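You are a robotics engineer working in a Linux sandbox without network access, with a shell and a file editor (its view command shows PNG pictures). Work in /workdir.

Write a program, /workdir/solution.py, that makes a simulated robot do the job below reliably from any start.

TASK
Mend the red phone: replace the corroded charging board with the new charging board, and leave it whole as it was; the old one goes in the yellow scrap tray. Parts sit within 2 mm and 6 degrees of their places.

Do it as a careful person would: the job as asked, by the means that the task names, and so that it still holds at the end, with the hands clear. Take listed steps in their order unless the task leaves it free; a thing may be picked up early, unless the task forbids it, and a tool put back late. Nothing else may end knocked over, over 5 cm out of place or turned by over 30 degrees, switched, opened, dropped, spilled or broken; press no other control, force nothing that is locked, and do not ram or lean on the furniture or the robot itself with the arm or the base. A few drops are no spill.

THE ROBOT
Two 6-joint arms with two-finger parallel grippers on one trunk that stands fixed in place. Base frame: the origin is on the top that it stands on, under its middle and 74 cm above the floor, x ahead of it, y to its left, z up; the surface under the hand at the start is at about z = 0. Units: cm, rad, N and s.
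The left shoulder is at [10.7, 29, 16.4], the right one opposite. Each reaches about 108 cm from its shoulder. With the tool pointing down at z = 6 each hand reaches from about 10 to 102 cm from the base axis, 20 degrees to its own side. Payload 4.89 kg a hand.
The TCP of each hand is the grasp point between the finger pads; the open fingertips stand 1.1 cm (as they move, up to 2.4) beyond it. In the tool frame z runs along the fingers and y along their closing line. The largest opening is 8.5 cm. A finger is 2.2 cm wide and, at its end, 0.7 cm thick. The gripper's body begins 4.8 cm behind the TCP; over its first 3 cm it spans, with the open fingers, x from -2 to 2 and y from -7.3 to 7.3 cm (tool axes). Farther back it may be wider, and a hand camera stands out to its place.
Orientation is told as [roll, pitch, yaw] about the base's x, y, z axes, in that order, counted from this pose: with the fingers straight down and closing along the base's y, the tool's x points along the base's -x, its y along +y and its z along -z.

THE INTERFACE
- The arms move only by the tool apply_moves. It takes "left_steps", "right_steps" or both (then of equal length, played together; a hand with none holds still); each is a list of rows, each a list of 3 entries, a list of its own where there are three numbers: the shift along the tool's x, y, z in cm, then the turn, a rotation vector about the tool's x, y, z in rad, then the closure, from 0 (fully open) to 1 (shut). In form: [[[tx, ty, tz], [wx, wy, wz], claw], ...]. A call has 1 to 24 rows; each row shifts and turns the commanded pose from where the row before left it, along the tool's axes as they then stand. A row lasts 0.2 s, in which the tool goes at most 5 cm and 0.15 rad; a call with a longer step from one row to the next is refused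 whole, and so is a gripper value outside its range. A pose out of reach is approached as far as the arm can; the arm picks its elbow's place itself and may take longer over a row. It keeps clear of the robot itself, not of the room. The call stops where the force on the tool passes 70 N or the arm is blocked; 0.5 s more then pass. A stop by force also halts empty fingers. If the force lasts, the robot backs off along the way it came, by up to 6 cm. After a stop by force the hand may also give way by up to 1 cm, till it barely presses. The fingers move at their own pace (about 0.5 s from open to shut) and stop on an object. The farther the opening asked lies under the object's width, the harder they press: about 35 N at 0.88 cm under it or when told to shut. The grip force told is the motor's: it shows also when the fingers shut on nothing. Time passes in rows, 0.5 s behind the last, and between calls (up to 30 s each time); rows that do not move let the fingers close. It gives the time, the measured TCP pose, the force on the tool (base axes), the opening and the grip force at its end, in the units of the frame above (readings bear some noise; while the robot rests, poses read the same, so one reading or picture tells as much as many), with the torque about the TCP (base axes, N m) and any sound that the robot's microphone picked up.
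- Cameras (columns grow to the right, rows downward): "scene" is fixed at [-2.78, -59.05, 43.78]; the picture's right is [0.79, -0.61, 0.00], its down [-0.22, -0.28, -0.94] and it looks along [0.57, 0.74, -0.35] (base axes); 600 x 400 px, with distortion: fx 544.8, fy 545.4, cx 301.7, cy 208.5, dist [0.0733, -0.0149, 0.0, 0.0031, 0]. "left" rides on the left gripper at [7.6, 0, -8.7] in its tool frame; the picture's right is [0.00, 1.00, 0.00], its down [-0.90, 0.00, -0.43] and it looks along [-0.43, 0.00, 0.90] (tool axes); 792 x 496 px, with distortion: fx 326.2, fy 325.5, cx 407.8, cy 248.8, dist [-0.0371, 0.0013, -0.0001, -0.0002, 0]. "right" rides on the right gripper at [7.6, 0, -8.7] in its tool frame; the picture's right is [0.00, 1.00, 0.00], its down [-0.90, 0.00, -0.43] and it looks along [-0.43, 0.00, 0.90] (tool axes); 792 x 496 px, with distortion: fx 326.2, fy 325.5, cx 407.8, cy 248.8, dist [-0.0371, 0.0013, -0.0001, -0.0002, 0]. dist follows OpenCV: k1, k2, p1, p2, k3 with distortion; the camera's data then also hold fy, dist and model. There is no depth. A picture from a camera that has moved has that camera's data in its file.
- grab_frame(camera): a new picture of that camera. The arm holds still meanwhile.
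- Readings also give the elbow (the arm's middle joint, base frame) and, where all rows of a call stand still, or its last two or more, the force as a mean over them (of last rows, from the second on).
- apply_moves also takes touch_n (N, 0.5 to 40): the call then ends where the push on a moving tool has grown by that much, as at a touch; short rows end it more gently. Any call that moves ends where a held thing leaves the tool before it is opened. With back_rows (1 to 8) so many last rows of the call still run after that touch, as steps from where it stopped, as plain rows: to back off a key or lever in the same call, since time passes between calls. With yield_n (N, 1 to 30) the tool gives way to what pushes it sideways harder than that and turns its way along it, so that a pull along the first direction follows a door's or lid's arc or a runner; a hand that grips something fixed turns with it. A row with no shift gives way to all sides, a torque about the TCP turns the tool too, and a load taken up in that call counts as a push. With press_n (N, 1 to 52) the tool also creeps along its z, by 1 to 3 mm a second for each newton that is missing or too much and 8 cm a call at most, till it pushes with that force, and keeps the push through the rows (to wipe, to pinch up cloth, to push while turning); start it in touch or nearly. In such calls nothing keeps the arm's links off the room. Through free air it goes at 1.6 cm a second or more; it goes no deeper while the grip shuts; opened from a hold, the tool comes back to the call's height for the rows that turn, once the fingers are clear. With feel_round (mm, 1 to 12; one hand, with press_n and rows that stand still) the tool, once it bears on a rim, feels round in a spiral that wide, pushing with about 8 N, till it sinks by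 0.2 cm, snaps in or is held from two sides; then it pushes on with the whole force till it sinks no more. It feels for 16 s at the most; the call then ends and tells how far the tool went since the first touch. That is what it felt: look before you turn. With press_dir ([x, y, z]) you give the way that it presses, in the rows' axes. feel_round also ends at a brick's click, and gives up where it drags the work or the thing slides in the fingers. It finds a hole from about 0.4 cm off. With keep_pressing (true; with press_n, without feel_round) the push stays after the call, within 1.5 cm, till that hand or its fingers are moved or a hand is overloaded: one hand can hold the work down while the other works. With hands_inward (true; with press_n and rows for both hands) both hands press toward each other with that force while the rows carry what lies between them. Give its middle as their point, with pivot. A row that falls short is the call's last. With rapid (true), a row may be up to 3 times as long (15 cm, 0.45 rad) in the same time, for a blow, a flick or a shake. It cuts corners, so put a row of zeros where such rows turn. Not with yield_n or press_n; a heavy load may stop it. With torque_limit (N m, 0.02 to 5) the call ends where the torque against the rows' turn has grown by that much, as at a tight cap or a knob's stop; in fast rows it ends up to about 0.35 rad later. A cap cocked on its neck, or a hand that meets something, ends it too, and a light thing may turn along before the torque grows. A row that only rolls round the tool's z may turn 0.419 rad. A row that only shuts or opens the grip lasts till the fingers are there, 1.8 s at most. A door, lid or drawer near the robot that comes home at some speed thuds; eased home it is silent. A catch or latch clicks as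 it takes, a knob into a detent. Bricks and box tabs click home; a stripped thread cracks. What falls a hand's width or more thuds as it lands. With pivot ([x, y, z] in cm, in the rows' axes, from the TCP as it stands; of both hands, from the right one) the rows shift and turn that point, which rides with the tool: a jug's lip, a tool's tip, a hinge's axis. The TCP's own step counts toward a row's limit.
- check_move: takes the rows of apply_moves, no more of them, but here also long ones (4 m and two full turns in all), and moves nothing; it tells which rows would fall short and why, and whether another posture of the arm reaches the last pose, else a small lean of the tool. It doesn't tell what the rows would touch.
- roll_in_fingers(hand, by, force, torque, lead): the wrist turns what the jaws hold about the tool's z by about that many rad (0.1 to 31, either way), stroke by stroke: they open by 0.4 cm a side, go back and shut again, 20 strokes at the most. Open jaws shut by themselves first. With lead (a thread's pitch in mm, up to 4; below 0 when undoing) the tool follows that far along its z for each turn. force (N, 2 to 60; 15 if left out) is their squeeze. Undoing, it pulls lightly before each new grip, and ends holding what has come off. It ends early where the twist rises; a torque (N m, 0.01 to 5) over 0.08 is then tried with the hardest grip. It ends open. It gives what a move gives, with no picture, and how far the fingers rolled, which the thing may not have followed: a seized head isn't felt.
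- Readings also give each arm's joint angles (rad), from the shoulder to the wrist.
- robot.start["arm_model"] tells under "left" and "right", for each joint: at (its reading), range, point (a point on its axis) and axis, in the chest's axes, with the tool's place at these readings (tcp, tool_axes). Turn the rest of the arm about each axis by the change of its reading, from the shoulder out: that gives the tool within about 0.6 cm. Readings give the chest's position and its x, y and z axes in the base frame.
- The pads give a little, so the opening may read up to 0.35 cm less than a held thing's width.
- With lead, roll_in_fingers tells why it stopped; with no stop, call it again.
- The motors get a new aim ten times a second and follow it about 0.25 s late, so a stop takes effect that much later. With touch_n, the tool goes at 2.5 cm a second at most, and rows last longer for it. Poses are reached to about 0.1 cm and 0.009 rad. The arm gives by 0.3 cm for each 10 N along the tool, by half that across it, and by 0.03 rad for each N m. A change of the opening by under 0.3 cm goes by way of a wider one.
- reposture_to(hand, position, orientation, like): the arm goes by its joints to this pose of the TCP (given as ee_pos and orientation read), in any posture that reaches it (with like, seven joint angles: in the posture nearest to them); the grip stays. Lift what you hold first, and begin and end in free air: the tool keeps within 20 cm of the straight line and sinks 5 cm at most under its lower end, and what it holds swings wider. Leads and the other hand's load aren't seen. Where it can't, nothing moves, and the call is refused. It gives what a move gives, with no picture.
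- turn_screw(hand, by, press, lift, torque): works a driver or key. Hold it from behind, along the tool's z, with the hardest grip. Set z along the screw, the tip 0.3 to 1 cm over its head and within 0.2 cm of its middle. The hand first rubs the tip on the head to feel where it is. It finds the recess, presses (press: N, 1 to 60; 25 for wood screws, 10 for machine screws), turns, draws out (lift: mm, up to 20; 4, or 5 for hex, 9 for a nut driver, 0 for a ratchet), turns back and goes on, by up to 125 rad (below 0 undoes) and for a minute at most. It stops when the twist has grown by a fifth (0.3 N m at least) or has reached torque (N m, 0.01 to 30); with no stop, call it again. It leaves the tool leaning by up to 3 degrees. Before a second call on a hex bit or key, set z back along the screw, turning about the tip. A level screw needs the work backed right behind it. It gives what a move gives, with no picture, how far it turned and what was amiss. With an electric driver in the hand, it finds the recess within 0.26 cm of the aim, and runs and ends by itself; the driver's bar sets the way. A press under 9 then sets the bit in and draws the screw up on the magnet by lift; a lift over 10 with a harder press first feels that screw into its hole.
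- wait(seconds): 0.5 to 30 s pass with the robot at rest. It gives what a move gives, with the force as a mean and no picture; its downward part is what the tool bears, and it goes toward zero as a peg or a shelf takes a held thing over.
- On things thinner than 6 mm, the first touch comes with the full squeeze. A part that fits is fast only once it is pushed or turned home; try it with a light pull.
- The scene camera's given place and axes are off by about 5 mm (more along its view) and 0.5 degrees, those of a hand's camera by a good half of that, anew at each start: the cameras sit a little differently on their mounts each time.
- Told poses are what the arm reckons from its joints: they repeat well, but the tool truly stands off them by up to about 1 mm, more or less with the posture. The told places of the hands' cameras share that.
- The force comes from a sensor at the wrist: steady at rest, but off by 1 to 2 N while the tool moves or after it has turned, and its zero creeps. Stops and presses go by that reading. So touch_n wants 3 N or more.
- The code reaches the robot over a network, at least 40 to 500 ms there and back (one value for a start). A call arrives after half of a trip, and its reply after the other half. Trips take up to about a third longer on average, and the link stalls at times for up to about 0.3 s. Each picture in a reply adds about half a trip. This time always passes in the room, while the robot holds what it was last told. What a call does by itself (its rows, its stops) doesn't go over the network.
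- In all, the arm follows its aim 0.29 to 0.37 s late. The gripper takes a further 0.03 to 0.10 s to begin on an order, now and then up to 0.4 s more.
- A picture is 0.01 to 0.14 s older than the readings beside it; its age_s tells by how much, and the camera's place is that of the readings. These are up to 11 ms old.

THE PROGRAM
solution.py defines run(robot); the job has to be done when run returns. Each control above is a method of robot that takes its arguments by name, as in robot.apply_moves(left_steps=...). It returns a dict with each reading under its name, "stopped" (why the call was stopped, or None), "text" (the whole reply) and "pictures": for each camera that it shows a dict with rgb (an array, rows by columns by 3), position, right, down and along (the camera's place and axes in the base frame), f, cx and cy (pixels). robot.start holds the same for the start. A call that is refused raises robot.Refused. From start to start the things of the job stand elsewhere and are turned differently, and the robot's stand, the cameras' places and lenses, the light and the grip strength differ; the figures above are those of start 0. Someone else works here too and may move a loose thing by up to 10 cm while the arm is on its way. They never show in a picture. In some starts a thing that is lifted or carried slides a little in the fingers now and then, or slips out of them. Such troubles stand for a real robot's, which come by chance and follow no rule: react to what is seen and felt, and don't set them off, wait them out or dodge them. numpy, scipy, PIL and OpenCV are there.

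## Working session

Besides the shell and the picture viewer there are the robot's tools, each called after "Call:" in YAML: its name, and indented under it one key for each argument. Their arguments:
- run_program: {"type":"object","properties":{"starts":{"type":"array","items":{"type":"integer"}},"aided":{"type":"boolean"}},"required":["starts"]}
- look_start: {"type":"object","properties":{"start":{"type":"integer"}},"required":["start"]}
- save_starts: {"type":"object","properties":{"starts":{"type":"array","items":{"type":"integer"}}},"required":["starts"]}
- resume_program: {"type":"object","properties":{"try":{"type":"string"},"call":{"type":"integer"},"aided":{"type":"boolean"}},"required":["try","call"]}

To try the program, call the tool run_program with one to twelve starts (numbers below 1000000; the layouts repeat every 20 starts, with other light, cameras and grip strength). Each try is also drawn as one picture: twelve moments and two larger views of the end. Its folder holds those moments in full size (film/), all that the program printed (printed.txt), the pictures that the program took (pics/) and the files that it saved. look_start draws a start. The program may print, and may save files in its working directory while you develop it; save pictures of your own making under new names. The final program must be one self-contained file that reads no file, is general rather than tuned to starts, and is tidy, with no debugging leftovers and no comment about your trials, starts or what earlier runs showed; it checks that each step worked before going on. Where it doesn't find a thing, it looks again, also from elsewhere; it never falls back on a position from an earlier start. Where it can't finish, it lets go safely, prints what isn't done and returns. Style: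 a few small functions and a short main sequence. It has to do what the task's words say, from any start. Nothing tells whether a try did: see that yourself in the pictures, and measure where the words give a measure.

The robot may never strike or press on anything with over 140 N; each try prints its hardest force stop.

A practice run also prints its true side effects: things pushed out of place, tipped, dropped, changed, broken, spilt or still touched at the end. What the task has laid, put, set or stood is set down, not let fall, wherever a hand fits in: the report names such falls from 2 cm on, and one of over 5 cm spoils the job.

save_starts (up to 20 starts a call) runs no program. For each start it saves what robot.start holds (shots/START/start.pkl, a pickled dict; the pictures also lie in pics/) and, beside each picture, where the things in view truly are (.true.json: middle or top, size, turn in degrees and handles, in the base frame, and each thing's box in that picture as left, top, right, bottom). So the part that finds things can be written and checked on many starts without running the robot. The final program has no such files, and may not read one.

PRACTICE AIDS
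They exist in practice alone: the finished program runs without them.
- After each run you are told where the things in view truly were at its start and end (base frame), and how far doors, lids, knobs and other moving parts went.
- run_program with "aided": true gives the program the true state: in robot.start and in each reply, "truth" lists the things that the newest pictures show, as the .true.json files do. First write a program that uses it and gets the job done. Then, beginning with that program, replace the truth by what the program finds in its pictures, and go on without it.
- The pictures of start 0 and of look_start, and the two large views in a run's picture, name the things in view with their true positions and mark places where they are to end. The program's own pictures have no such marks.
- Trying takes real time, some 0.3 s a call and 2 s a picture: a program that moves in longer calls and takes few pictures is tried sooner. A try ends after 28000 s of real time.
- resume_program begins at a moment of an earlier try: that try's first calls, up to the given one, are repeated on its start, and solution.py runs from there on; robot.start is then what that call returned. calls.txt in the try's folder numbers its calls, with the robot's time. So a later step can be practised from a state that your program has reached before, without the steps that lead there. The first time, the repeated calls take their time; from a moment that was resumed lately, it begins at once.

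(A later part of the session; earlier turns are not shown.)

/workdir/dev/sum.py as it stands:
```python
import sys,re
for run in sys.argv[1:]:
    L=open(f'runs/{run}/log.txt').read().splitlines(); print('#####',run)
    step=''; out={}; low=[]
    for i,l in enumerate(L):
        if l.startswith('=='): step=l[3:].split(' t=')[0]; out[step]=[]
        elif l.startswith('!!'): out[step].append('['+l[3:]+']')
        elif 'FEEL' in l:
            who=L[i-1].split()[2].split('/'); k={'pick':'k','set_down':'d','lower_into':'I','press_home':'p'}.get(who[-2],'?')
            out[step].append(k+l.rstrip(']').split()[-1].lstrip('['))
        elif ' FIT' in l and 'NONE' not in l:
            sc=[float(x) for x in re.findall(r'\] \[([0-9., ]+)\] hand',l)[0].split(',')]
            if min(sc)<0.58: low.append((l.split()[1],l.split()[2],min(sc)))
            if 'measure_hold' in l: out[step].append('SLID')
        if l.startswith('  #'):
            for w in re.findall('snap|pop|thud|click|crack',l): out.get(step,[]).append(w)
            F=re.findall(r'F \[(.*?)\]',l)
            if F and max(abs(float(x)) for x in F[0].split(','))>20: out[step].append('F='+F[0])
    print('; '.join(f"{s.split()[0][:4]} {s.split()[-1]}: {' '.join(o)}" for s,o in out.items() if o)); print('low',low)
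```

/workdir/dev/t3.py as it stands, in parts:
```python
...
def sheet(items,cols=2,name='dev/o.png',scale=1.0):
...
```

```bash
cd /workdir; grep -n "DROP\|flex" runs/024_start7/log.txt | cut -c1-260 | tail -40; echo; grep -n "DROP\|flex" runs/024_start14/log.txt | cut -c1-260 | tail -30; python3 -c "
import sys; sys.path.insert(0,'dev')
from t3 import *
sheet([('024_start7',114),('024_start7',115),('024_start7',117),('024_start14',83),('024_start14',84),('024_start14',85)],2)
"
```

```text
384:!! flex strip: it lies askew in the fingers
391: FIT v113 flex strip park/set_down/confirm [47.506  8.629  1.245 -0.    -0.    -0.004] [0.67] hand [-0.03   4.804 -7.183 -0.012] TRUE [47.4, 8.7, 1.2] -90.0 180 0.1s
397: FIT v116 flex strip put_in/pick/confirm [47.499  8.717  1.189 -0.    -0.    -0.003] [0.7] hand [-0.028 -4.68  -5.953  0.009] TRUE [47.4, 8.7, 1.2] -90.0 180 0.1s
402: FIT v117 flex strip put_in/pick/confirm [47.507  8.7    1.207 -0.    -0.001 -0.001] [0.72] hand [ 0.051 -4.91  -2.103 -0.   ] TRUE [47.4, 8.7, 1.2] -90.0 180 0.1s
406: FIT v118 flex strip put_in/lower_into/measure_hold NONE TRUE [38.8, 18.9, 5.2] -90.0 180 0.3s
428: FIT v119 flex strip put_in/check_seat/confirm [38.889 18.988  3.534  0.023 -0.024 -0.003] [0.68] hand [ 0.116 -4.68  -4.     0.026] TRUE [38.8, 19.0, 3.6] -90.0 180 0.1s
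429:!! flex strip: it does not sit home
435: FIT v122 flex strip put_in/pick/confirm [38.91  18.987  3.493  0.023 -0.024 -0.004] [0.68] hand [ 0.03  -4.815 -3.559 -0.   ] TRUE [38.8, 19.0, 3.6] -90.0 180 0.1s
440: FIT v123 flex strip put_in/pick/confirm [38.899 18.772  3.758  0.023 -0.024 -0.003] [0.65] hand [-0.033 -5.014 -1.947 -0.   ] TRUE [38.8, 19.0, 3.6] -90.0 180 0.1s
444: FIT v124 flex strip put_in/lower_into/measure_hold [38.751 18.721  5.357  0.008 -0.004 -0.001] [0.75] hand [-0.014 -5.13  -1.869  0.013] TRUE [38.7, 19.0, 5.1] -90.0 178 0.3s
445:!! flex strip: it lies askew in the fingers
452: FIT v125 flex strip park/set_down/confirm [47.569  8.803  1.216  0.    -0.     0.011] [0.69] hand [ 0.073 -4.718 -7.201  0.018] TRUE [47.5, 8.8, 1.2] -89.0 180 0.1s
458: FIT v128 flex strip put_in/pick/confirm [47.535  8.812  1.165  0.    -0.     0.012] [0.69] hand [ 0.039 -4.87  -5.905 -0.002] TRUE [47.5, 8.8, 1.2] -89.0 180 0.1s
463: FIT v129 flex strip put_in/pick/confirm [47.552  8.834  1.204  0.    -0.001  0.011] [0.69] hand [ 0.01  -4.86  -2.086 -0.002] TRUE [47.5, 8.8, 1.2] -89.0 180 0.1s
467: FIT v130 flex strip put_in/lower_into/measure_hold NONE TRUE [38.8, 18.8, 5.2] -90.0 180 0.3s
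490: FIT v131 flex strip put_in/check_seat/confirm [38.864 18.83   3.554  0.024 -0.024  0.006] [0.69] hand [ 0.071 -4.852 -4.076  0.026] TRUE [38.8, 18.9, 3.6] -90.0 180 0.1s
491:!! flex strip: it does not sit home
497: FIT v134 flex strip put_in/pick/confirm [38.881 18.844  3.543  0.024 -0.025  0.007] [0.65] hand [-0.015 -4.79  -3.578  0.001] TRUE [38.8, 18.9, 3.6] -90.0 180 0.1s
503: FIT v135 flex strip put_in/pick/confirm [38.864 18.653  3.769  0.023 -0.025  0.007] [0.66] hand [-0.028 -5.063 -1.955  0.   ] TRUE [38.8, 18.9, 3.6] -90.0 180 0.1s
507: FIT v136 flex strip put_in/lower_into/measure_hold [38.687 18.704  5.303  0.014 -0.005 -0.003] [0.74] hand [ 0.001 -5.174 -1.856  0.01 ] TRUE [38.7, 19.0, 5.0] -90.0 178 0.3s
508:!! flex strip: it lies askew in the fingers
515: FIT v137 flex strip park/set_down/confirm [47.475  8.849  1.247  0.    -0.    -0.006] [0.72] hand [ 0.02  -4.816 -7.137  0.005] TRUE [47.4, 8.9, 1.2] -90.0 180 0.1s
521: FIT v140 flex strip put_in/pick/confirm [47.493  8.883  1.17   0.001 -0.    -0.007] [0.72] hand [-0.027 -4.797 -5.99   0.001] TRUE [47.4, 8.9, 1.2] -90.0 180 0.1s
526: FIT v141 flex strip put_in/pick/confirm [47.48   8.863  1.25   0.    -0.001 -0.006] [0.71] hand [-0.061 -4.937 -2.08   0.   ] TRUE [47.4, 8.9, 1.2] -90.0 180 0.1s
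530: FIT v142 flex strip put_in/lower_into/measure_hold NONE TRUE [38.8, 18.8, 5.2] -90.0 180 0.3s
552: FIT v143 flex strip put_in/check_seat/confirm [38.944 19.01   3.579  0.001 -0.026 -0.008] [0.7] hand [ 0.13  -4.648 -3.992 -0.001] TRUE [38.9, 19.0, 3.6] -90.0 180 0.1s
553:!! flex strip: it does not sit home
559: FIT v146 flex strip put_in/pick/confirm [38.946 18.972  3.598  0.001 -0.026 -0.009] [0.67] hand [-0.044 -4.85  -3.627  0.006] TRUE [38.9, 19.0, 3.6] -90.0 180 0.1s
564: FIT v147 flex strip put_in/pick/confirm [38.928 18.779  3.861  0.001 -0.026 -0.007] [0.68] hand [-0.009 -5.047 -1.825 -0.008] TRUE [38.9, 19.0, 3.6] -90.0 180 0.1s
568: FIT v148 flex strip put_in/lower_into/measure_hold NONE TRUE [38.9, 19.1, 4.9] -90.0 178 0.3s
574: FIT v149 flex strip put_in/lower_into/measure_hold NONE TRUE [38.9, 19.0, 4.9] -90.0 178 0.3s
581: FIT v150 flex strip put_in/lower_into/measure_hold [38.874 18.629  5.234  0.027 -0.001 -0.007] [0.74] hand [-0.003 -5.138 -1.87   0.018] TRUE [38.8, 18.9, 4.9] -90.0 178 0.3s
582:!! flex strip: it lies askew in the fingers
584:!! flex strip: it slipped out of the fingers
591: FIT v153 flex strip put_in/locate/sight [46.283 13.825  1.895  0.067  0.71   0.036] [0.51] hand [ -0.073   7.349 -18.11    0.064] TRUE [45.9, 14.0, 1.5] -90.0 132 0.3s
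594: FIT v155 flex strip put_in/locate/sight [46.258 13.991  2.011  0.006  0.837  0.008] [0.52, 0.56] hand [ -0.034  -4.64  -10.21    0.003] TRUE [45.9, 14.0, 1.5] -90.0 132 0.6s
596: FIT v156 flex strip put_in/pick/confirm [46.301 13.978  1.222  0.002  0.837  0.002] [0.4] hand [ 1.906 -4.852 -6.172  0.002] TRUE [45.9, 14.0, 1.5] -90.0 132 0.1s
601:!! flex strip: the fingers came down on something
602:!! Stopped: the flex strip gave trouble 12 times. Not done:
603:!!   put in (flex strip)

363: FIT v107 flex strip put_in/locate/sight [40.259 20.561  2.423 -0.084  0.807  0.043] [0.54] hand [  0.195   1.826 -17.573  -0.081] TRUE [40.2, 20.7, 1.4] -84.0 72 0.3s
366: FIT v109 flex strip put_in/locate/sight [40.304 20.783  1.641 -0.026  0.842  0.087] [0.52, 0.56] hand [  0.284  -4.577 -10.649  -0.026] TRUE [40.2, 20.7, 1.4] -84.0 72 0.9s
368: FIT v110 flex strip put_in/pick/confirm NONE TRUE [40.2, 20.7, 1.4] -84.0 72 0.1s
369:!! flex strip: the flex strip is not where it was expected
376: FIT v113 flex strip put_in/locate/sight [40.232 20.716  2.056 -0.015  0.777  0.099] [0.52] hand [  0.186   1.887 -17.973  -0.016] TRUE [40.2, 20.7, 1.4] -84.0 72 0.3s
379: FIT v115 flex strip put_in/locate/sight [40.319 20.764  1.729 -0.018  0.84   0.093] [0.54, 0.55] hand [  0.352  -4.726 -10.508  -0.019] TRUE [40.2, 20.7, 1.4] -84.0 72 0.7s
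381: FIT v116 flex strip put_in/pick/confirm NONE TRUE [40.2, 20.7, 1.4] -84.0 72 0.1s
382:!! flex strip: the flex strip is not where it was expected
389: FIT v119 flex strip put_in/locate/sight [40.246 20.737  2.002 -0.008  0.79   0.101] [0.53] hand [  0.187   1.951 -18.032  -0.011] TRUE [40.2, 20.7, 1.4] -84.0 72 0.3s
392: FIT v121 flex strip put_in/locate/sight [40.306 20.782  1.68  -0.029  0.836  0.084] [0.53, 0.53] hand [  0.346  -4.769 -10.549  -0.032] TRUE [40.2, 20.7, 1.4] -84.0 72 0.6s
394: FIT v122 flex strip put_in/pick/confirm NONE TRUE [40.2, 20.7, 1.4] -84.0 72 0.1s
395:!! flex strip: the flex strip is not where it was expected
402: FIT v125 flex strip put_in/locate/sight [40.228 20.872  1.547  0.054  0.762  0.149] [0.55] hand [  0.177   2.102 -18.452   0.052] TRUE [40.2, 20.7, 1.4] -84.0 72 0.3s
405: FIT v127 flex strip put_in/locate/sight [40.324 20.764  1.727 -0.02   0.844  0.092] [0.54, 0.54] hand [  0.295  -4.865 -10.552  -0.021] TRUE [40.2, 20.7, 1.4] -84.0 72 0.9s
407: FIT v128 flex strip put_in/pick/confirm NONE TRUE [40.2, 20.7, 1.4] -84.0 72 0.1s
408:!! flex strip: the flex strip is not where it was expected
415: FIT v131 flex strip put_in/locate/sight [40.251 20.537  2.581 -0.083  0.795  0.047] [0.53] hand [  0.225   1.747 -17.418  -0.083] TRUE [40.2, 20.7, 1.4] -84.0 72 0.3s
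418: FIT v133 flex strip put_in/locate/sight [40.324 20.772  1.737 -0.029  0.832  0.085] [0.53, 0.57] hand [  0.403  -4.576 -10.521  -0.029] TRUE [40.2, 20.7, 1.4] -84.0 72 0.7s
420: FIT v134 flex strip put_in/pick/confirm NONE TRUE [40.2, 20.7, 1.4] -84.0 72 0.1s
421:!! flex strip: the flex strip is not where it was expected
428: FIT v137 flex strip put_in/locate/sight [40.287 20.801  1.639  0.057  0.784  0.153] [0.56] hand [  0.178   1.935 -18.354   0.054] TRUE [40.2, 20.7, 1.4] -84.0 72 0.3s
431: FIT v139 flex strip put_in/locate/sight [40.326 20.774  1.656 -0.02   0.844  0.092] [0.53, 0.55] hand [  0.296  -4.946 -10.583  -0.023] TRUE [40.2, 20.7, 1.4] -84.0 72 0.9s
433: FIT v140 flex strip put_in/pick/confirm NONE TRUE [40.2, 20.7, 1.4] -84.0 72 0.1s
434:!! flex strip: the flex strip is not where it was expected
441: FIT v143 flex strip put_in/locate/sight [40.266 20.912  1.451  0.075  0.783  0.163] [0.56] hand [  0.176   2.103 -18.529   0.075] TRUE [40.2, 20.7, 1.4] -84.0 72 0.3s
444: FIT v145 flex strip put_in/locate/sight [40.323 20.782  1.773  0.005  0.841  0.11 ] [0.52, 0.56] hand [  0.296  -4.937 -10.467   0.005] TRUE [40.2, 20.7, 1.4] -84.0 72 0.7s
446: FIT v146 flex strip put_in/pick/confirm NONE TRUE [40.2, 20.7, 1.4] -84.0 72 0.1s
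447:!! flex strip: the flex strip is not where it was expected
448:!! Stopped: the flex strip gave trouble 12 times. Not done:
449:!!   put in (flex strip)
```

View /workdir/dev/o.png

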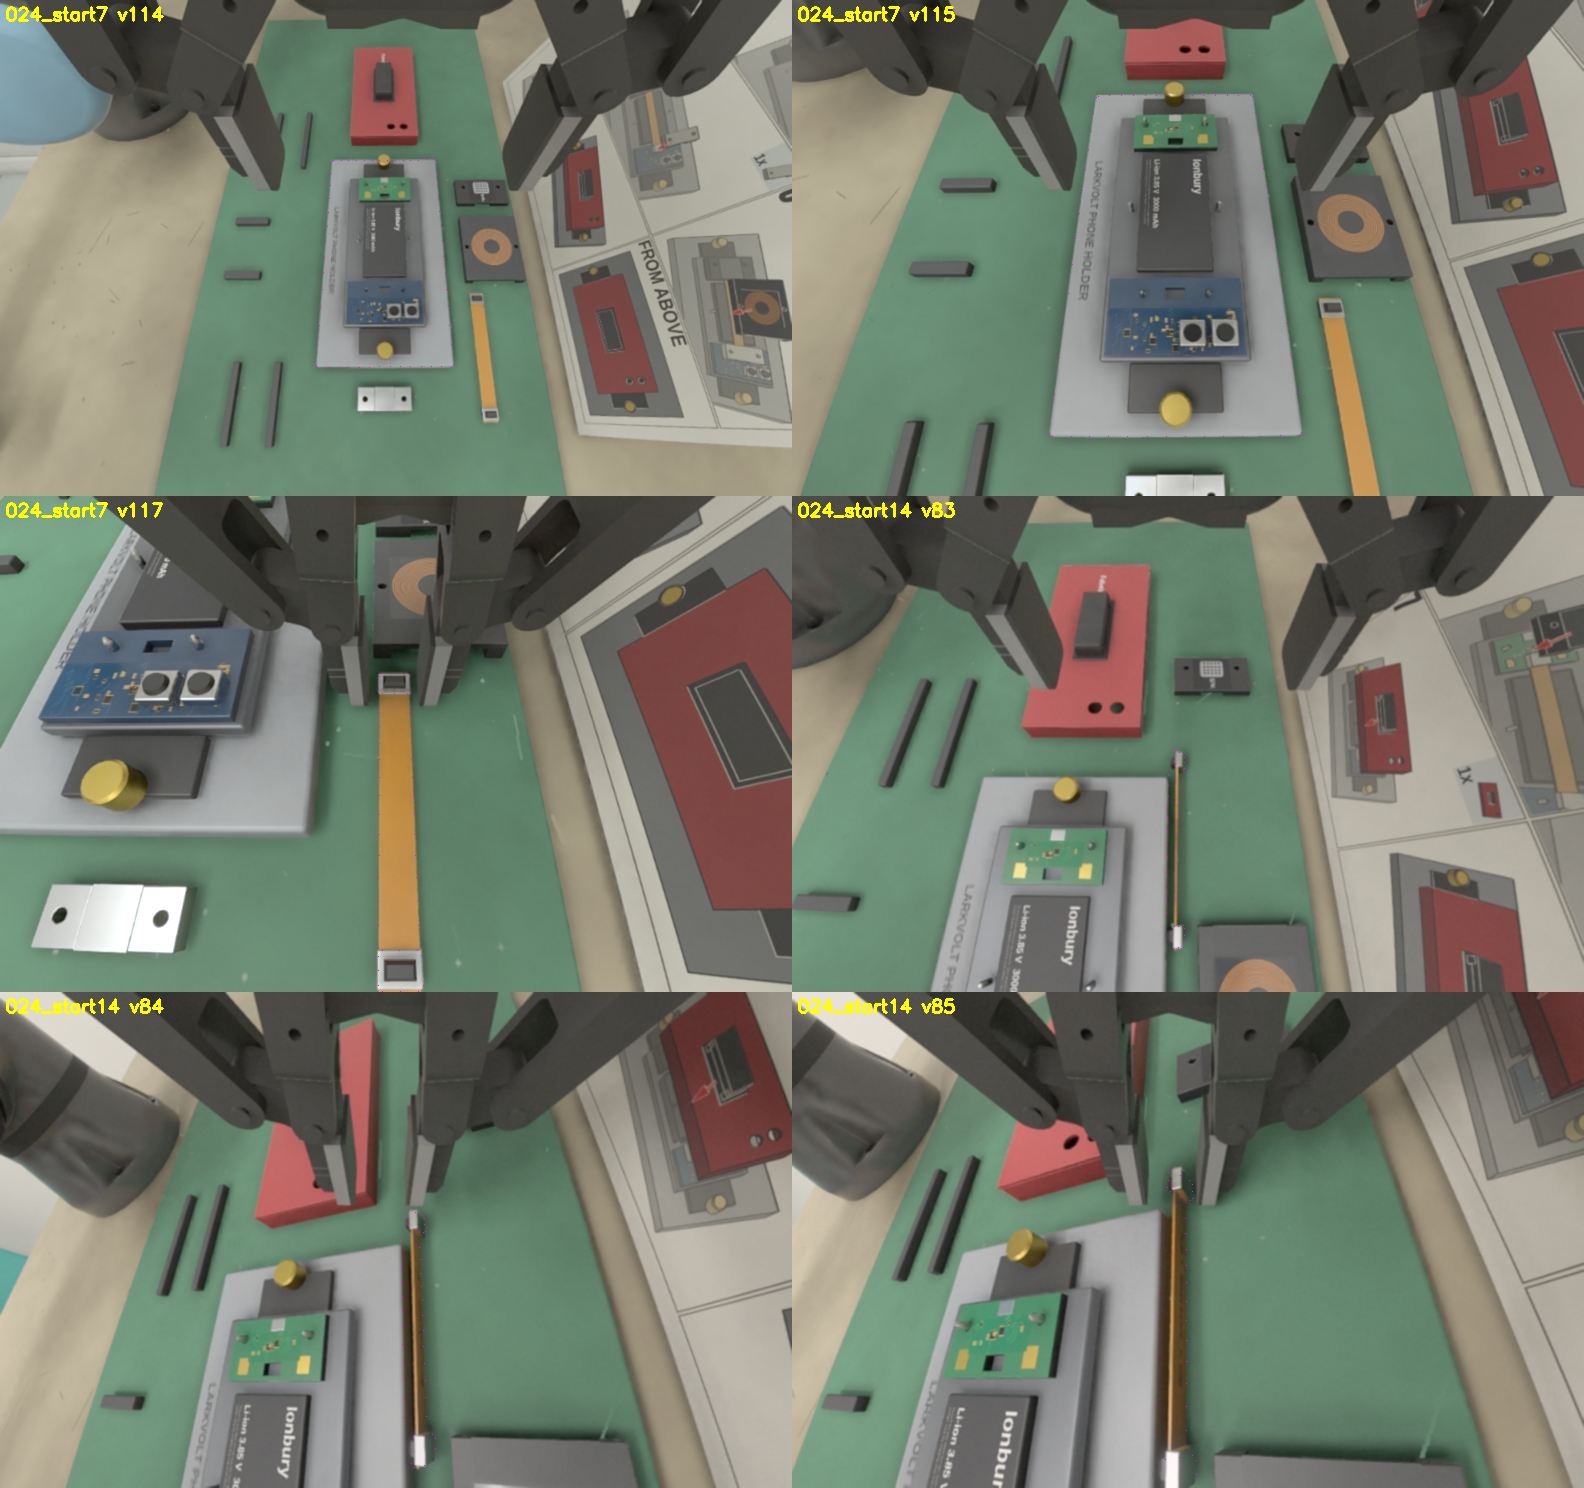

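```bash
cd /workdir; cat dev/main.py dev/dbg.py > solution.py; python3 -c "import ast;ast.parse(open('solution.py').read())"
```

```text
(no output)
```

Call:
run_program:
  starts: [104,105,106,113,102,103]
  aided: false

```text
start 104: the program ran to its end; ended at 576 s after 409 calls; force stops 0; side effects: none; picture: runs/025_start104/film.png
truly, at the start (base frame, cm): new charging board middle [27.8, -9.5, 1.7], turned -90.0 degrees; red back shell middle [38.8, 13.5, 3.9], turned -90.0 degrees; fix scrap top [43.8, -16.5, 1.2], turned -90.0 degrees; yellow scrap tray middle [43.8, -16.5, 1.9], turned -90.0 degrees; phone repair leaflet middle [64.6, 12.1, 13.3], turned -91.0 degrees; clamped phone middle [38.8, 13.5, 2.3], turned -90.0 degrees; green repair board middle [36.8, 13.5, 0.8], turned -90.0 degrees
truly, at the end (base frame, cm): red back shell middle [38.8, 13.5, 3.9], turned -90.0 degrees; corroded charging board middle [43.7, -16.5, 1.4], turned 180.0 degrees; fix scrap top [43.8, -16.5, 1.2], turned -90.0 degrees; yellow scrap tray middle [43.8, -16.5, 1.9], turned -90.0 degrees; clamped phone middle [38.8, 13.5, 2.3], turned -90.0 degrees; phone repair leaflet middle [64.6, 12.1, 13.3], turned -91.0 degrees; green repair board middle [36.8, 13.5, 0.8], turned -90.0 degrees
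connector cover: the connector cover is not where it was expected
END t 576.3

start 105: the program ran to its end; ended at 495 s after 388 calls; force stops 0; side effects: none; picture: runs/025_start105/film.png
truly, at the start (base frame, cm): new charging board middle [27.8, -9.5, 1.7], turned -90.0 degrees; red back shell middle [38.8, 13.5, 3.9], turned -90.0 degrees; fix scrap top [43.8, -16.5, 1.2], turned -90.0 degrees; yellow scrap tray middle [43.8, -16.5, 1.9], turned -90.0 degrees; phone repair leaflet middle [64.5, 14.2, 13.3], turned -89.0 degrees; clamped phone middle [38.8, 13.5, 2.3], turned -90.0 degrees; green repair board middle [36.8, 13.5, 0.8], turned -90.0 degrees
truly, at the end (base frame, cm): new charging board middle [38.7, 19.5, 3.0], turned -90.0 degrees; red back shell middle [38.8, 13.4, 3.9], turned -90.0 degrees; corroded charging board middle [43.9, -16.6, 1.4], turned 180.0 degrees; fix scrap top [43.8, -16.5, 1.2], turned -90.0 degrees; yellow scrap tray middle [43.8, -16.5, 1.9], turned -90.0 degrees; clamped phone middle [38.8, 13.4, 2.3], turned -90.0 degrees; green repair board middle [36.8, 13.5, 0.8], turned -90.0 degrees; phone repair leaflet middle [64.5, 14.2, 13.3], turned -89.0 degrees
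END t 494.5

start 106: the program ran to its end; ended at 608 s after 385 calls; force stops 0; side effects: none; picture: runs/025_start106/film.png
truly, at the start (base frame, cm): new charging board middle [27.8, -9.5, 1.7], turned -90.0 degrees; red back shell middle [38.8, 13.5, 3.9], turned -90.0 degrees; fix scrap top [43.8, -16.5, 1.2], turned -90.0 degrees; phone repair leaflet middle [64.8, 14.0, 13.3], turned -91.0 degrees; yellow scrap tray middle [43.8, -16.5, 1.9], turned -90.0 degrees; clamped phone middle [38.8, 13.5, 2.3], turned -90.0 degrees; green repair board middle [36.8, 13.5, 0.8], turned -90.0 degrees
truly, at the end (base frame, cm): red back shell middle [38.8, 13.5, 3.9], turned -90.0 degrees; corroded charging board middle [43.8, -16.6, 1.4], turned 179.0 degrees; fix scrap top [43.8, -16.5, 1.2], turned -90.0 degrees; yellow scrap tray middle [43.8, -16.5, 1.9], turned -90.0 degrees; clamped phone middle [38.8, 13.5, 2.3], turned -90.0 degrees; green repair board middle [36.8, 13.5, 0.8], turned -90.0 degrees; phone repair leaflet middle [64.8, 14.0, 13.3], turned -91.0 degrees
END t 608.3

start 113: the program ran to its end; ended at 447 s after 389 calls; force stops 0; side effects: none; picture: runs/025_start113/film.png
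truly, at the start (base frame, cm): new charging board middle [27.8, -9.5, 1.7], turned -90.0 degrees; red back shell middle [38.8, 13.5, 3.9], turned -90.0 degrees; fix scrap top [43.8, -16.5, 1.2], turned -90.0 degrees; yellow scrap tray middle [43.8, -16.5, 1.9], turned -90.0 degrees; phone repair leaflet middle [64.0, 13.5, 13.3], turned -90.0 degrees; clamped phone middle [38.8, 13.5, 2.3], turned -90.0 degrees; green repair board middle [36.8, 13.5, 0.8], turned -90.0 degrees
truly, at the end (base frame, cm): red back shell middle [38.8, 13.5, 3.9], turned -90.0 degrees; corroded charging board middle [43.9, -16.5, 1.4], turned 180.0 degrees; fix scrap top [43.8, -16.5, 1.2], turned -90.0 degrees; yellow scrap tray middle [43.8, -16.5, 1.9], turned -90.0 degrees; clamped phone middle [38.8, 13.5, 2.3], turned -90.0 degrees; green repair board middle [36.8, 13.5, 0.8], turned -90.0 degrees; phone repair leaflet middle [64.0, 13.5, 13.3], turned -90.0 degrees
END t 446.9

start 102: the program ran to its end; ended at 545 s after 391 calls; force stops 0; side effects: none; picture: runs/025_start102/film.png
truly, at the start (base frame, cm): new charging board middle [27.8, -4.5, 1.7], turned -90.0 degrees; red back shell middle [38.8, 18.5, 3.9], turned -90.0 degrees; fix scrap top [43.8, -11.5, 1.2], turned -90.0 degrees; yellow scrap tray middle [43.8, -11.5, 1.9], turned -90.0 degrees; phone repair leaflet middle [64.0, 18.5, 13.3], turned -90.0 degrees; clamped phone middle [38.8, 18.5, 2.3], turned -90.0 degrees; green repair board middle [36.8, 18.5, 0.8], turned -90.0 degrees
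truly, at the end (base frame, cm): new charging board middle [38.7, 24.6, 3.0], turned -90.0 degrees; red back shell middle [38.7, 18.5, 3.9], turned -90.0 degrees; corroded charging board middle [43.7, -11.5, 1.4], turned 179.0 degrees; fix scrap top [43.8, -11.5, 1.2], turned -90.0 degrees; yellow scrap tray middle [43.8, -11.5, 1.9], turned -90.0 degrees; clamped phone middle [38.7, 18.5, 2.3], turned -90.0 degrees; phone repair leaflet middle [64.0, 18.5, 13.3], turned -90.0 degrees; green repair board middle [36.8, 18.5, 0.8], turned -90.0 degrees
END t 545.2

start 103: the program ran to its end; ended at 498 s after 390 calls; force stops 0; side effects: none; picture: runs/025_start103/film.png
truly, at the start (base frame, cm): new charging board middle [27.8, -9.5, 1.7], turned -90.0 degrees; red back shell middle [38.8, 13.5, 3.9], turned -90.0 degrees; fix scrap top [43.8, -16.5, 1.2], turned -90.0 degrees; yellow scrap tray middle [43.8, -16.5, 1.9], turned -90.0 degrees; phone repair leaflet middle [64.6, 10.5, 13.3], turned -91.0 degrees; clamped phone middle [38.8, 13.5, 2.3], turned -90.0 degrees
truly, at the end (base frame, cm): red back shell middle [38.8, 13.5, 3.9], turned -90.0 degrees; corroded charging board middle [43.8, -16.5, 1.4], turned 180.0 degrees; fix scrap top [43.8, -16.5, 1.2], turned -90.0 degrees; yellow scrap tray middle [43.8, -16.5, 1.9], turned -90.0 degrees; phone repair leaflet middle [64.6, 10.5, 13.3], turned -91.0 degrees; clamped phone middle [38.8, 13.5, 2.3], turned -90.0 degrees; green repair board middle [36.8, 13.5, 0.8], turned -90.0 degrees
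END t 497.8
```

```bash
cd /workdir; python3 dev/sum.py 025_start104 025_start105 025_start106 025_start113 025_start102 025_start103 | cut -c1-1200
```

```text
##### 025_start104
take shell: k-0.099 pop d0.416; take coil: k-0.098 pop d-0.054; take cover: k0.01 pop d-0.1; take speaker: k-0.115 pop d-0.058; take strip: k0.097 pop d-0.048; scra board: k0.049 d0.07; put_ board: k0.036 I-0.024 p0.045; put_ strip: k-0.171 I0.157 snap p0.029 p0.029; put_ speaker: k0.075 snap I-0.012; put_ cover: [connector cover: the connector cover is not where it was expected] k0.028 snap I-0.014; put_ coil: k-0.13 snap I-0.005; put_ shell: k-0.069 snap I-0.008; chec board: [END t 576.3]
low []
##### 025_start105
take shell: k-0.165 pop d-0.001; take coil: k-0.151 pop d-0.007; take cover: k-0.152 pop d-0.018; take speaker: k-0.26 pop d-0.115; take strip: k-0.007 pop d-0.041; scra board: k-0.044 d0.103; put_ board: k-0.053 I-0.003 p-0.067; put_ strip: k-0.191 I0.104 snap p-0.042 p-0.052; put_ speaker: k-0.076 snap I0.016; put_ cover: k-0.123 SLID snap I-0.165; put_ coil: k-0.208 snap I-0.047; put_ shell: k-0.208 snap I0.024; chec board: [END t 494.5]
low [('v87', 'corroded', 0.56)]
##### 025_start106
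take shell: k-0.163 pop d0.012; take coil: k-0.179 pop d-0.039; take cover: k-0.108 pop d-0.049; take speaker: k-0.239 pop d-0.088; take strip: k-0.023 pop d-0.034; scra board: k-0.031 d0.084; put_ board: k-0.02 I-0.015 p-0.045; put_ strip: k-0.223 I0.092 snap p-0.051 p-0.041; put_ speaker: k0.008 snap I0.006; put_ cover: k-0.079 snap I0.004; put_ coil: k-0.142 snap I0.006; put_ shell: k-0.122 snap I-0.018; chec board: [END t 608.3]
low [('v43', 'scrap', 0.55)]
##### 025_start113
take shell: k-0.031 pop d0.029; take coil: k-0.057 pop d0.119; take cover: k0.008 pop d-0.086; take speaker: k-0.152 pop d-0.049; take strip: k0.11 pop d-0.092; scra board: k0.094 d0.109; put_ board: k0.073 I-0.008 p0.076; put_ strip: k-0.16 I0.163 p0.082 snap p0.092; put_ speaker: k0.117 snap I-0.004; put_ cover: k0.066 snap I0.003; put_ coil: k-0.049 snap I-0.021; put_ shell: k-0.108 snap I0.023; chec board: [END t 446.9]
low []
##### 025_start102
take shell: k-0.147 pop d-0.033; take coil: k-0.185 pop d-0.089; take cover: k-0.096 pop d-0.083; take speaker: k-0.15 pop d-0.067; take strip: k0.027 pop d-0.085; scra board: k-0.001 d0.088; put_ board: k-0.013 I-0.038 p-0.056; put_ strip: k-0.239 I0.082 snap p-0.014 p-0.004; put_ speaker: k-0.005 snap I-0.049; put_ cover: k-0.062 snap I-0.039; put_ coil: k-0.024 snap I-0.007; put_ shell: k-0.145 snap I-0.025; chec board: [END t 545.2]
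low [('v43', 'scrap', 0.55)]
##### 025_start103
take shell: k-0.156 pop d-0.022; take coil: k-0.222 pop d-0.059; take cover: k-0.117 pop d-0.066; take speaker: k-0.178 pop d-0.068; take strip: k-0.019 pop d-0.026; scra board: k-0.023 d0.108; put_ board: k-0.061 I-0.01 p-0.065; put_ strip: k-0.215 snap I-0.046 p-0.084 p-0.054; put_ speaker: k-0.012 snap I-0.001; put_ cover: k-0.056 snap I-0.016; put_ coil: k-0.176 snap I0.022; put_ shell: k-0.192 snap I-0.005; chec board: [END t 497.8]
low []
```

View /workdir/runs/025_start104/film.png

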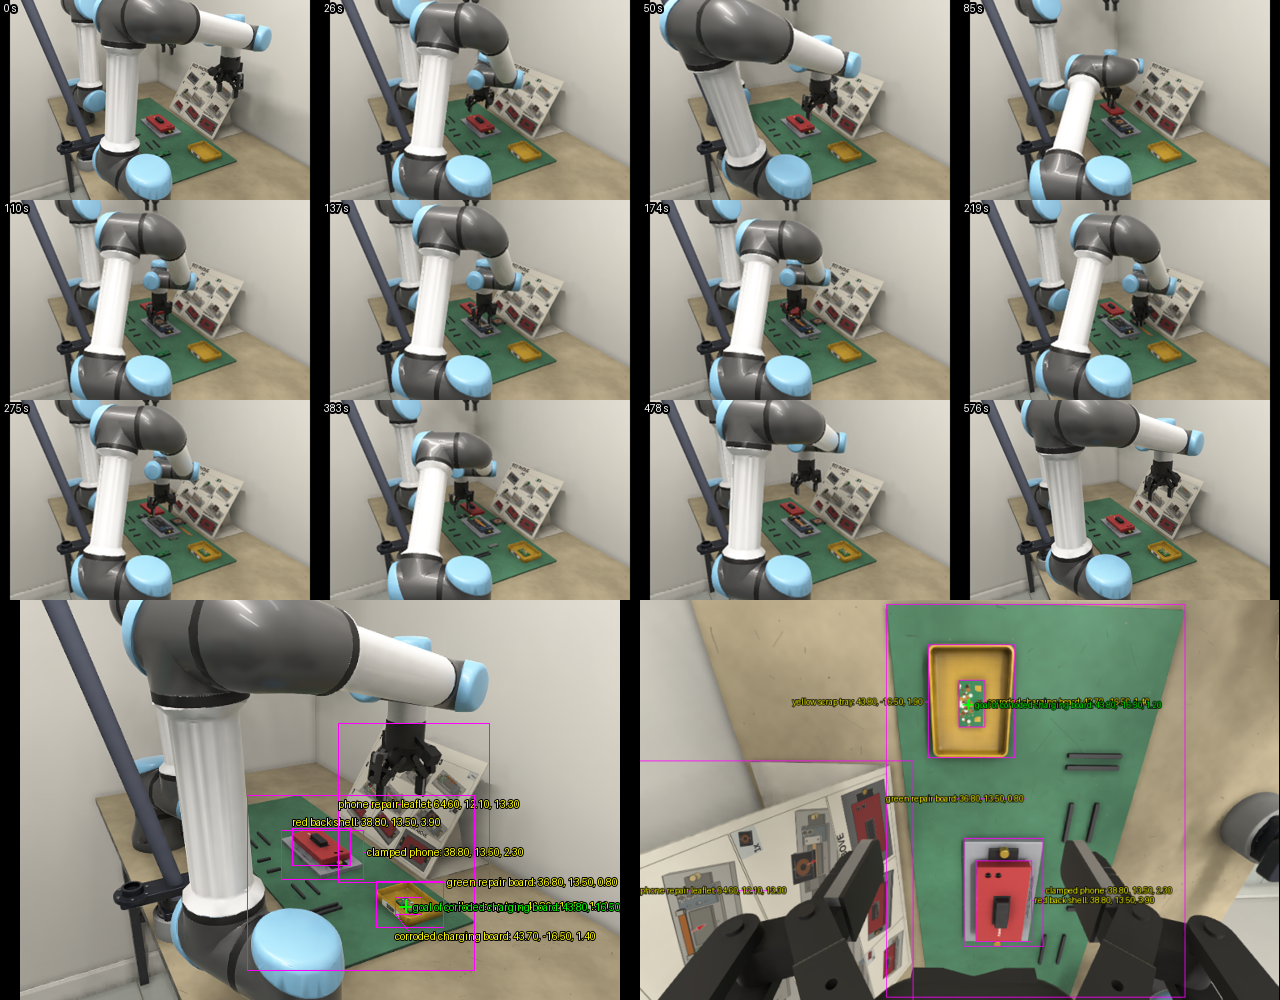

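```bash
cd /workdir; awk '/== take_out back shell/,/== take_out coil/' runs/025_start104/log.txt | cut -c1-230; grep -n "cover" runs/025_start104/log.txt | cut -c1-200
```

```text
== take_out back shell t=56.7
  #42 60.8 take_out/survey/go n=5 [38.75, 7.59, 22.01] [-0.004, 0.002, 1.569] F [-1.1, -0.8, 2.7] gap 8.51 0.1  
 FIT v14 phone holder take_out/survey/confirm [38.874 13.497  1.78   0.    -0.    -0.003] [0.88] hand [  0.063   5.907 -20.22   -0.   ] 0.1s
  #45 64.0 take_out/survey/go n=3 [38.84, 11.7, 9.98] [-0.002, 0.004, 1.569] F [-1.1, -0.6, 3.0] gap 8.51 0.0  
 FIT v15 phone holder take_out/survey/confirm [38.844 13.499  1.78   0.    -0.    -0.003] [0.81] hand [ 0.005  1.819 -8.2   -0.   ] 0.1s
  #48 67.6 take_out/pick/go n=1 [38.8, 13.85, 7.74] [-0.003, 0.0, 1.569] F [-1.3, -0.9, 3.0] gap 2.73 0.1  
 FIT v16 back shell take_out/pick/confirm [38.821 13.457  4.096  0.    -0.001 -0.004] [0.83] hand [ 0.011 -0.393 -3.654  0.   ] 0.1s
  #51 70.5 take_out/pick/settle/go n=1 [38.79, 13.89, 6.97] [-0.003, 0.0, 1.569] F [-1.2, -0.3, 3.1] gap 2.73 0.1  
  #52 72.4 take_out/pick/feel_down n=5 [38.84, 13.88, 6.54] [-0.002, 0.0, 1.569] F [0.1, -0.3, 2.1] gap 2.75 0.3  
   FEEL from [-0.03   0.034  0.331 -0.    -0.002  0.002] to [ 0.019  0.024 -0.099]
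  #53 73.4 take_out/pick n=1 [38.82, 13.88, 6.74] [-0.003, 0.0, 1.569] F [0.8, -0.2, -0.4] gap 2.73 0.0  
 FIT v17 back shell take_out/pick/confirm [38.81  13.476  4.075  0.002 -0.001 -0.003] [0.8] hand [-0.017 -0.404 -2.665  0.002] 0.1s
  #56 77.1 take_out/pick/grip/fingers n=3 [38.85, 13.88, 6.75] [-0.003, 0.0, 1.569] F [2.1, 3.0, -0.4] gap 2.0 21.6  
  #57 79.0 take_out/pick/rise/go n=5 [38.82, 13.83, 8.76] [-0.003, 0.0, 1.569] F [0.0, -0.2, -1.5] gap 2.0 21.5 pop 
  #58 81.5 take_out/park/carry/go n=8 [44.9, 35.16, 8.74] [-0.003, 0.0, 1.569] F [0.2, -0.1, -1.3] gap 2.0 21.4  
  #59 83.8 take_out/park/set_down n=7 [44.91, 35.15, 5.62] [-0.003, 0.0, 1.569] F [0.4, 0.4, 0.2] gap 2.0 22.8  
  #60 85.5 take_out/park/set_down/feel_down n=14 [44.92, 35.16, 5.52] [-0.002, 0.0, 1.569] F [0.0, 0.0, 0.6] gap 2.0 22.3  stopped in row 5 (right hand): TOUCH
  #61 87.1 take_out/park/set_down/feel_down n=13 [44.92, 35.16, 5.52] [-0.002, 0.0, 1.569] F [-0.2, 0.4, 0.5] gap 2.0 22.6  stopped in row 4 (right hand): TOUCH
   FEEL from [-0.04  -0.074  0.516  0.002 -0.001  0.   ] to [-0.031 -0.064  0.416]
  #62 88.7 take_out/park/set_down/release/fingers n=1 [44.92, 35.16, 5.52] [-0.002, 0.0, 1.569] F [-0.2, 0.0, -0.1] gap 2.73 0.1  
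  #63 90.2 take_out/park/set_down/release/rise/go n=3 [44.94, 35.22, 8.32] [-0.003, 0.0, 1.569] F [-0.2, 0.3, -0.6] gap 2.73 0.1  
 FIT v18 back shell take_out/park/set_down/confirm [44.87  34.726  2.463  0.001 -0.001 -0.004] [0.85] hand [-0.081 -0.485 -5.847  0.001] 0.1s
PLACE back shell [-0.034 -0.023  2.295  0.    -0.     0.   ]
== take_out coil t=90.2
71:== take_out connector cover t=123.7
77: FIT v26 connector cover take_out/pick/confirm [38.814  8.768  3.82   0.    -0.    -0.001] [0.89] hand [-0.015 -0.229 -3.342  0.007] 0.1s
83: FIT v27 connector cover take_out/pick/confirm [38.799  8.796  3.82   0.001 -0.    -0.   ] [0.92] hand [-0.027 -0.167 -1.71  -0.001] 0.1s
92: FIT v28 connector cover take_out/park/set_down/confirm [38.845  0.153  1.414 -0.    -0.    -0.01 ] [0.66] hand [ 0.033 -0.136 -6.576 -0.003] 0.1s
93:PLACE connector cover [-0.03  -4.683  2.04   0.    -0.     0.003]
258:== put_in connector cover t=410.4
264: FIT v68 connector cover put_in/pick/confirm NONE 0.1s
265:!! connector cover: the connector cover is not where it was expected
272: FIT v71 connector cover put_in/locate/sight [35.372 -5.401  1.555 -0.013 -0.027  0.018] [0.83] hand [ -3.583  -3.345 -18.431  -0.01 ] 0.5s
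275: FIT v73 connector cover put_in/locate/sight [35.316 -5.375  1.338  0.005 -0.011  0.023] [0.71, 0.69] hand [-0.106 -4.789 -9.071  0.009] 1.9s
277: FIT v74 connector cover put_in/pick/confirm [35.291 -5.366  1.402  0.     0.     0.022] [0.67] hand [-0.115 -0.187 -5.419  0.003] 0.1s
283: FIT v75 connector cover put_in/pick/confirm [35.277 -5.362  1.354  0.001 -0.     0.024] [0.69] hand [ 0.01  -0.127 -1.746  0.004] 0.1s
287: FIT v76 connector cover put_in/lower_into/measure_hold NONE 0.3s
296: FIT v77 connector cover put_in/check_seat/confirm [38.834  8.818  3.822  0.012 -0.002  0.006] [0.9] hand [ 0.053 -0.222 -4.128  0.012] 0.1s
```

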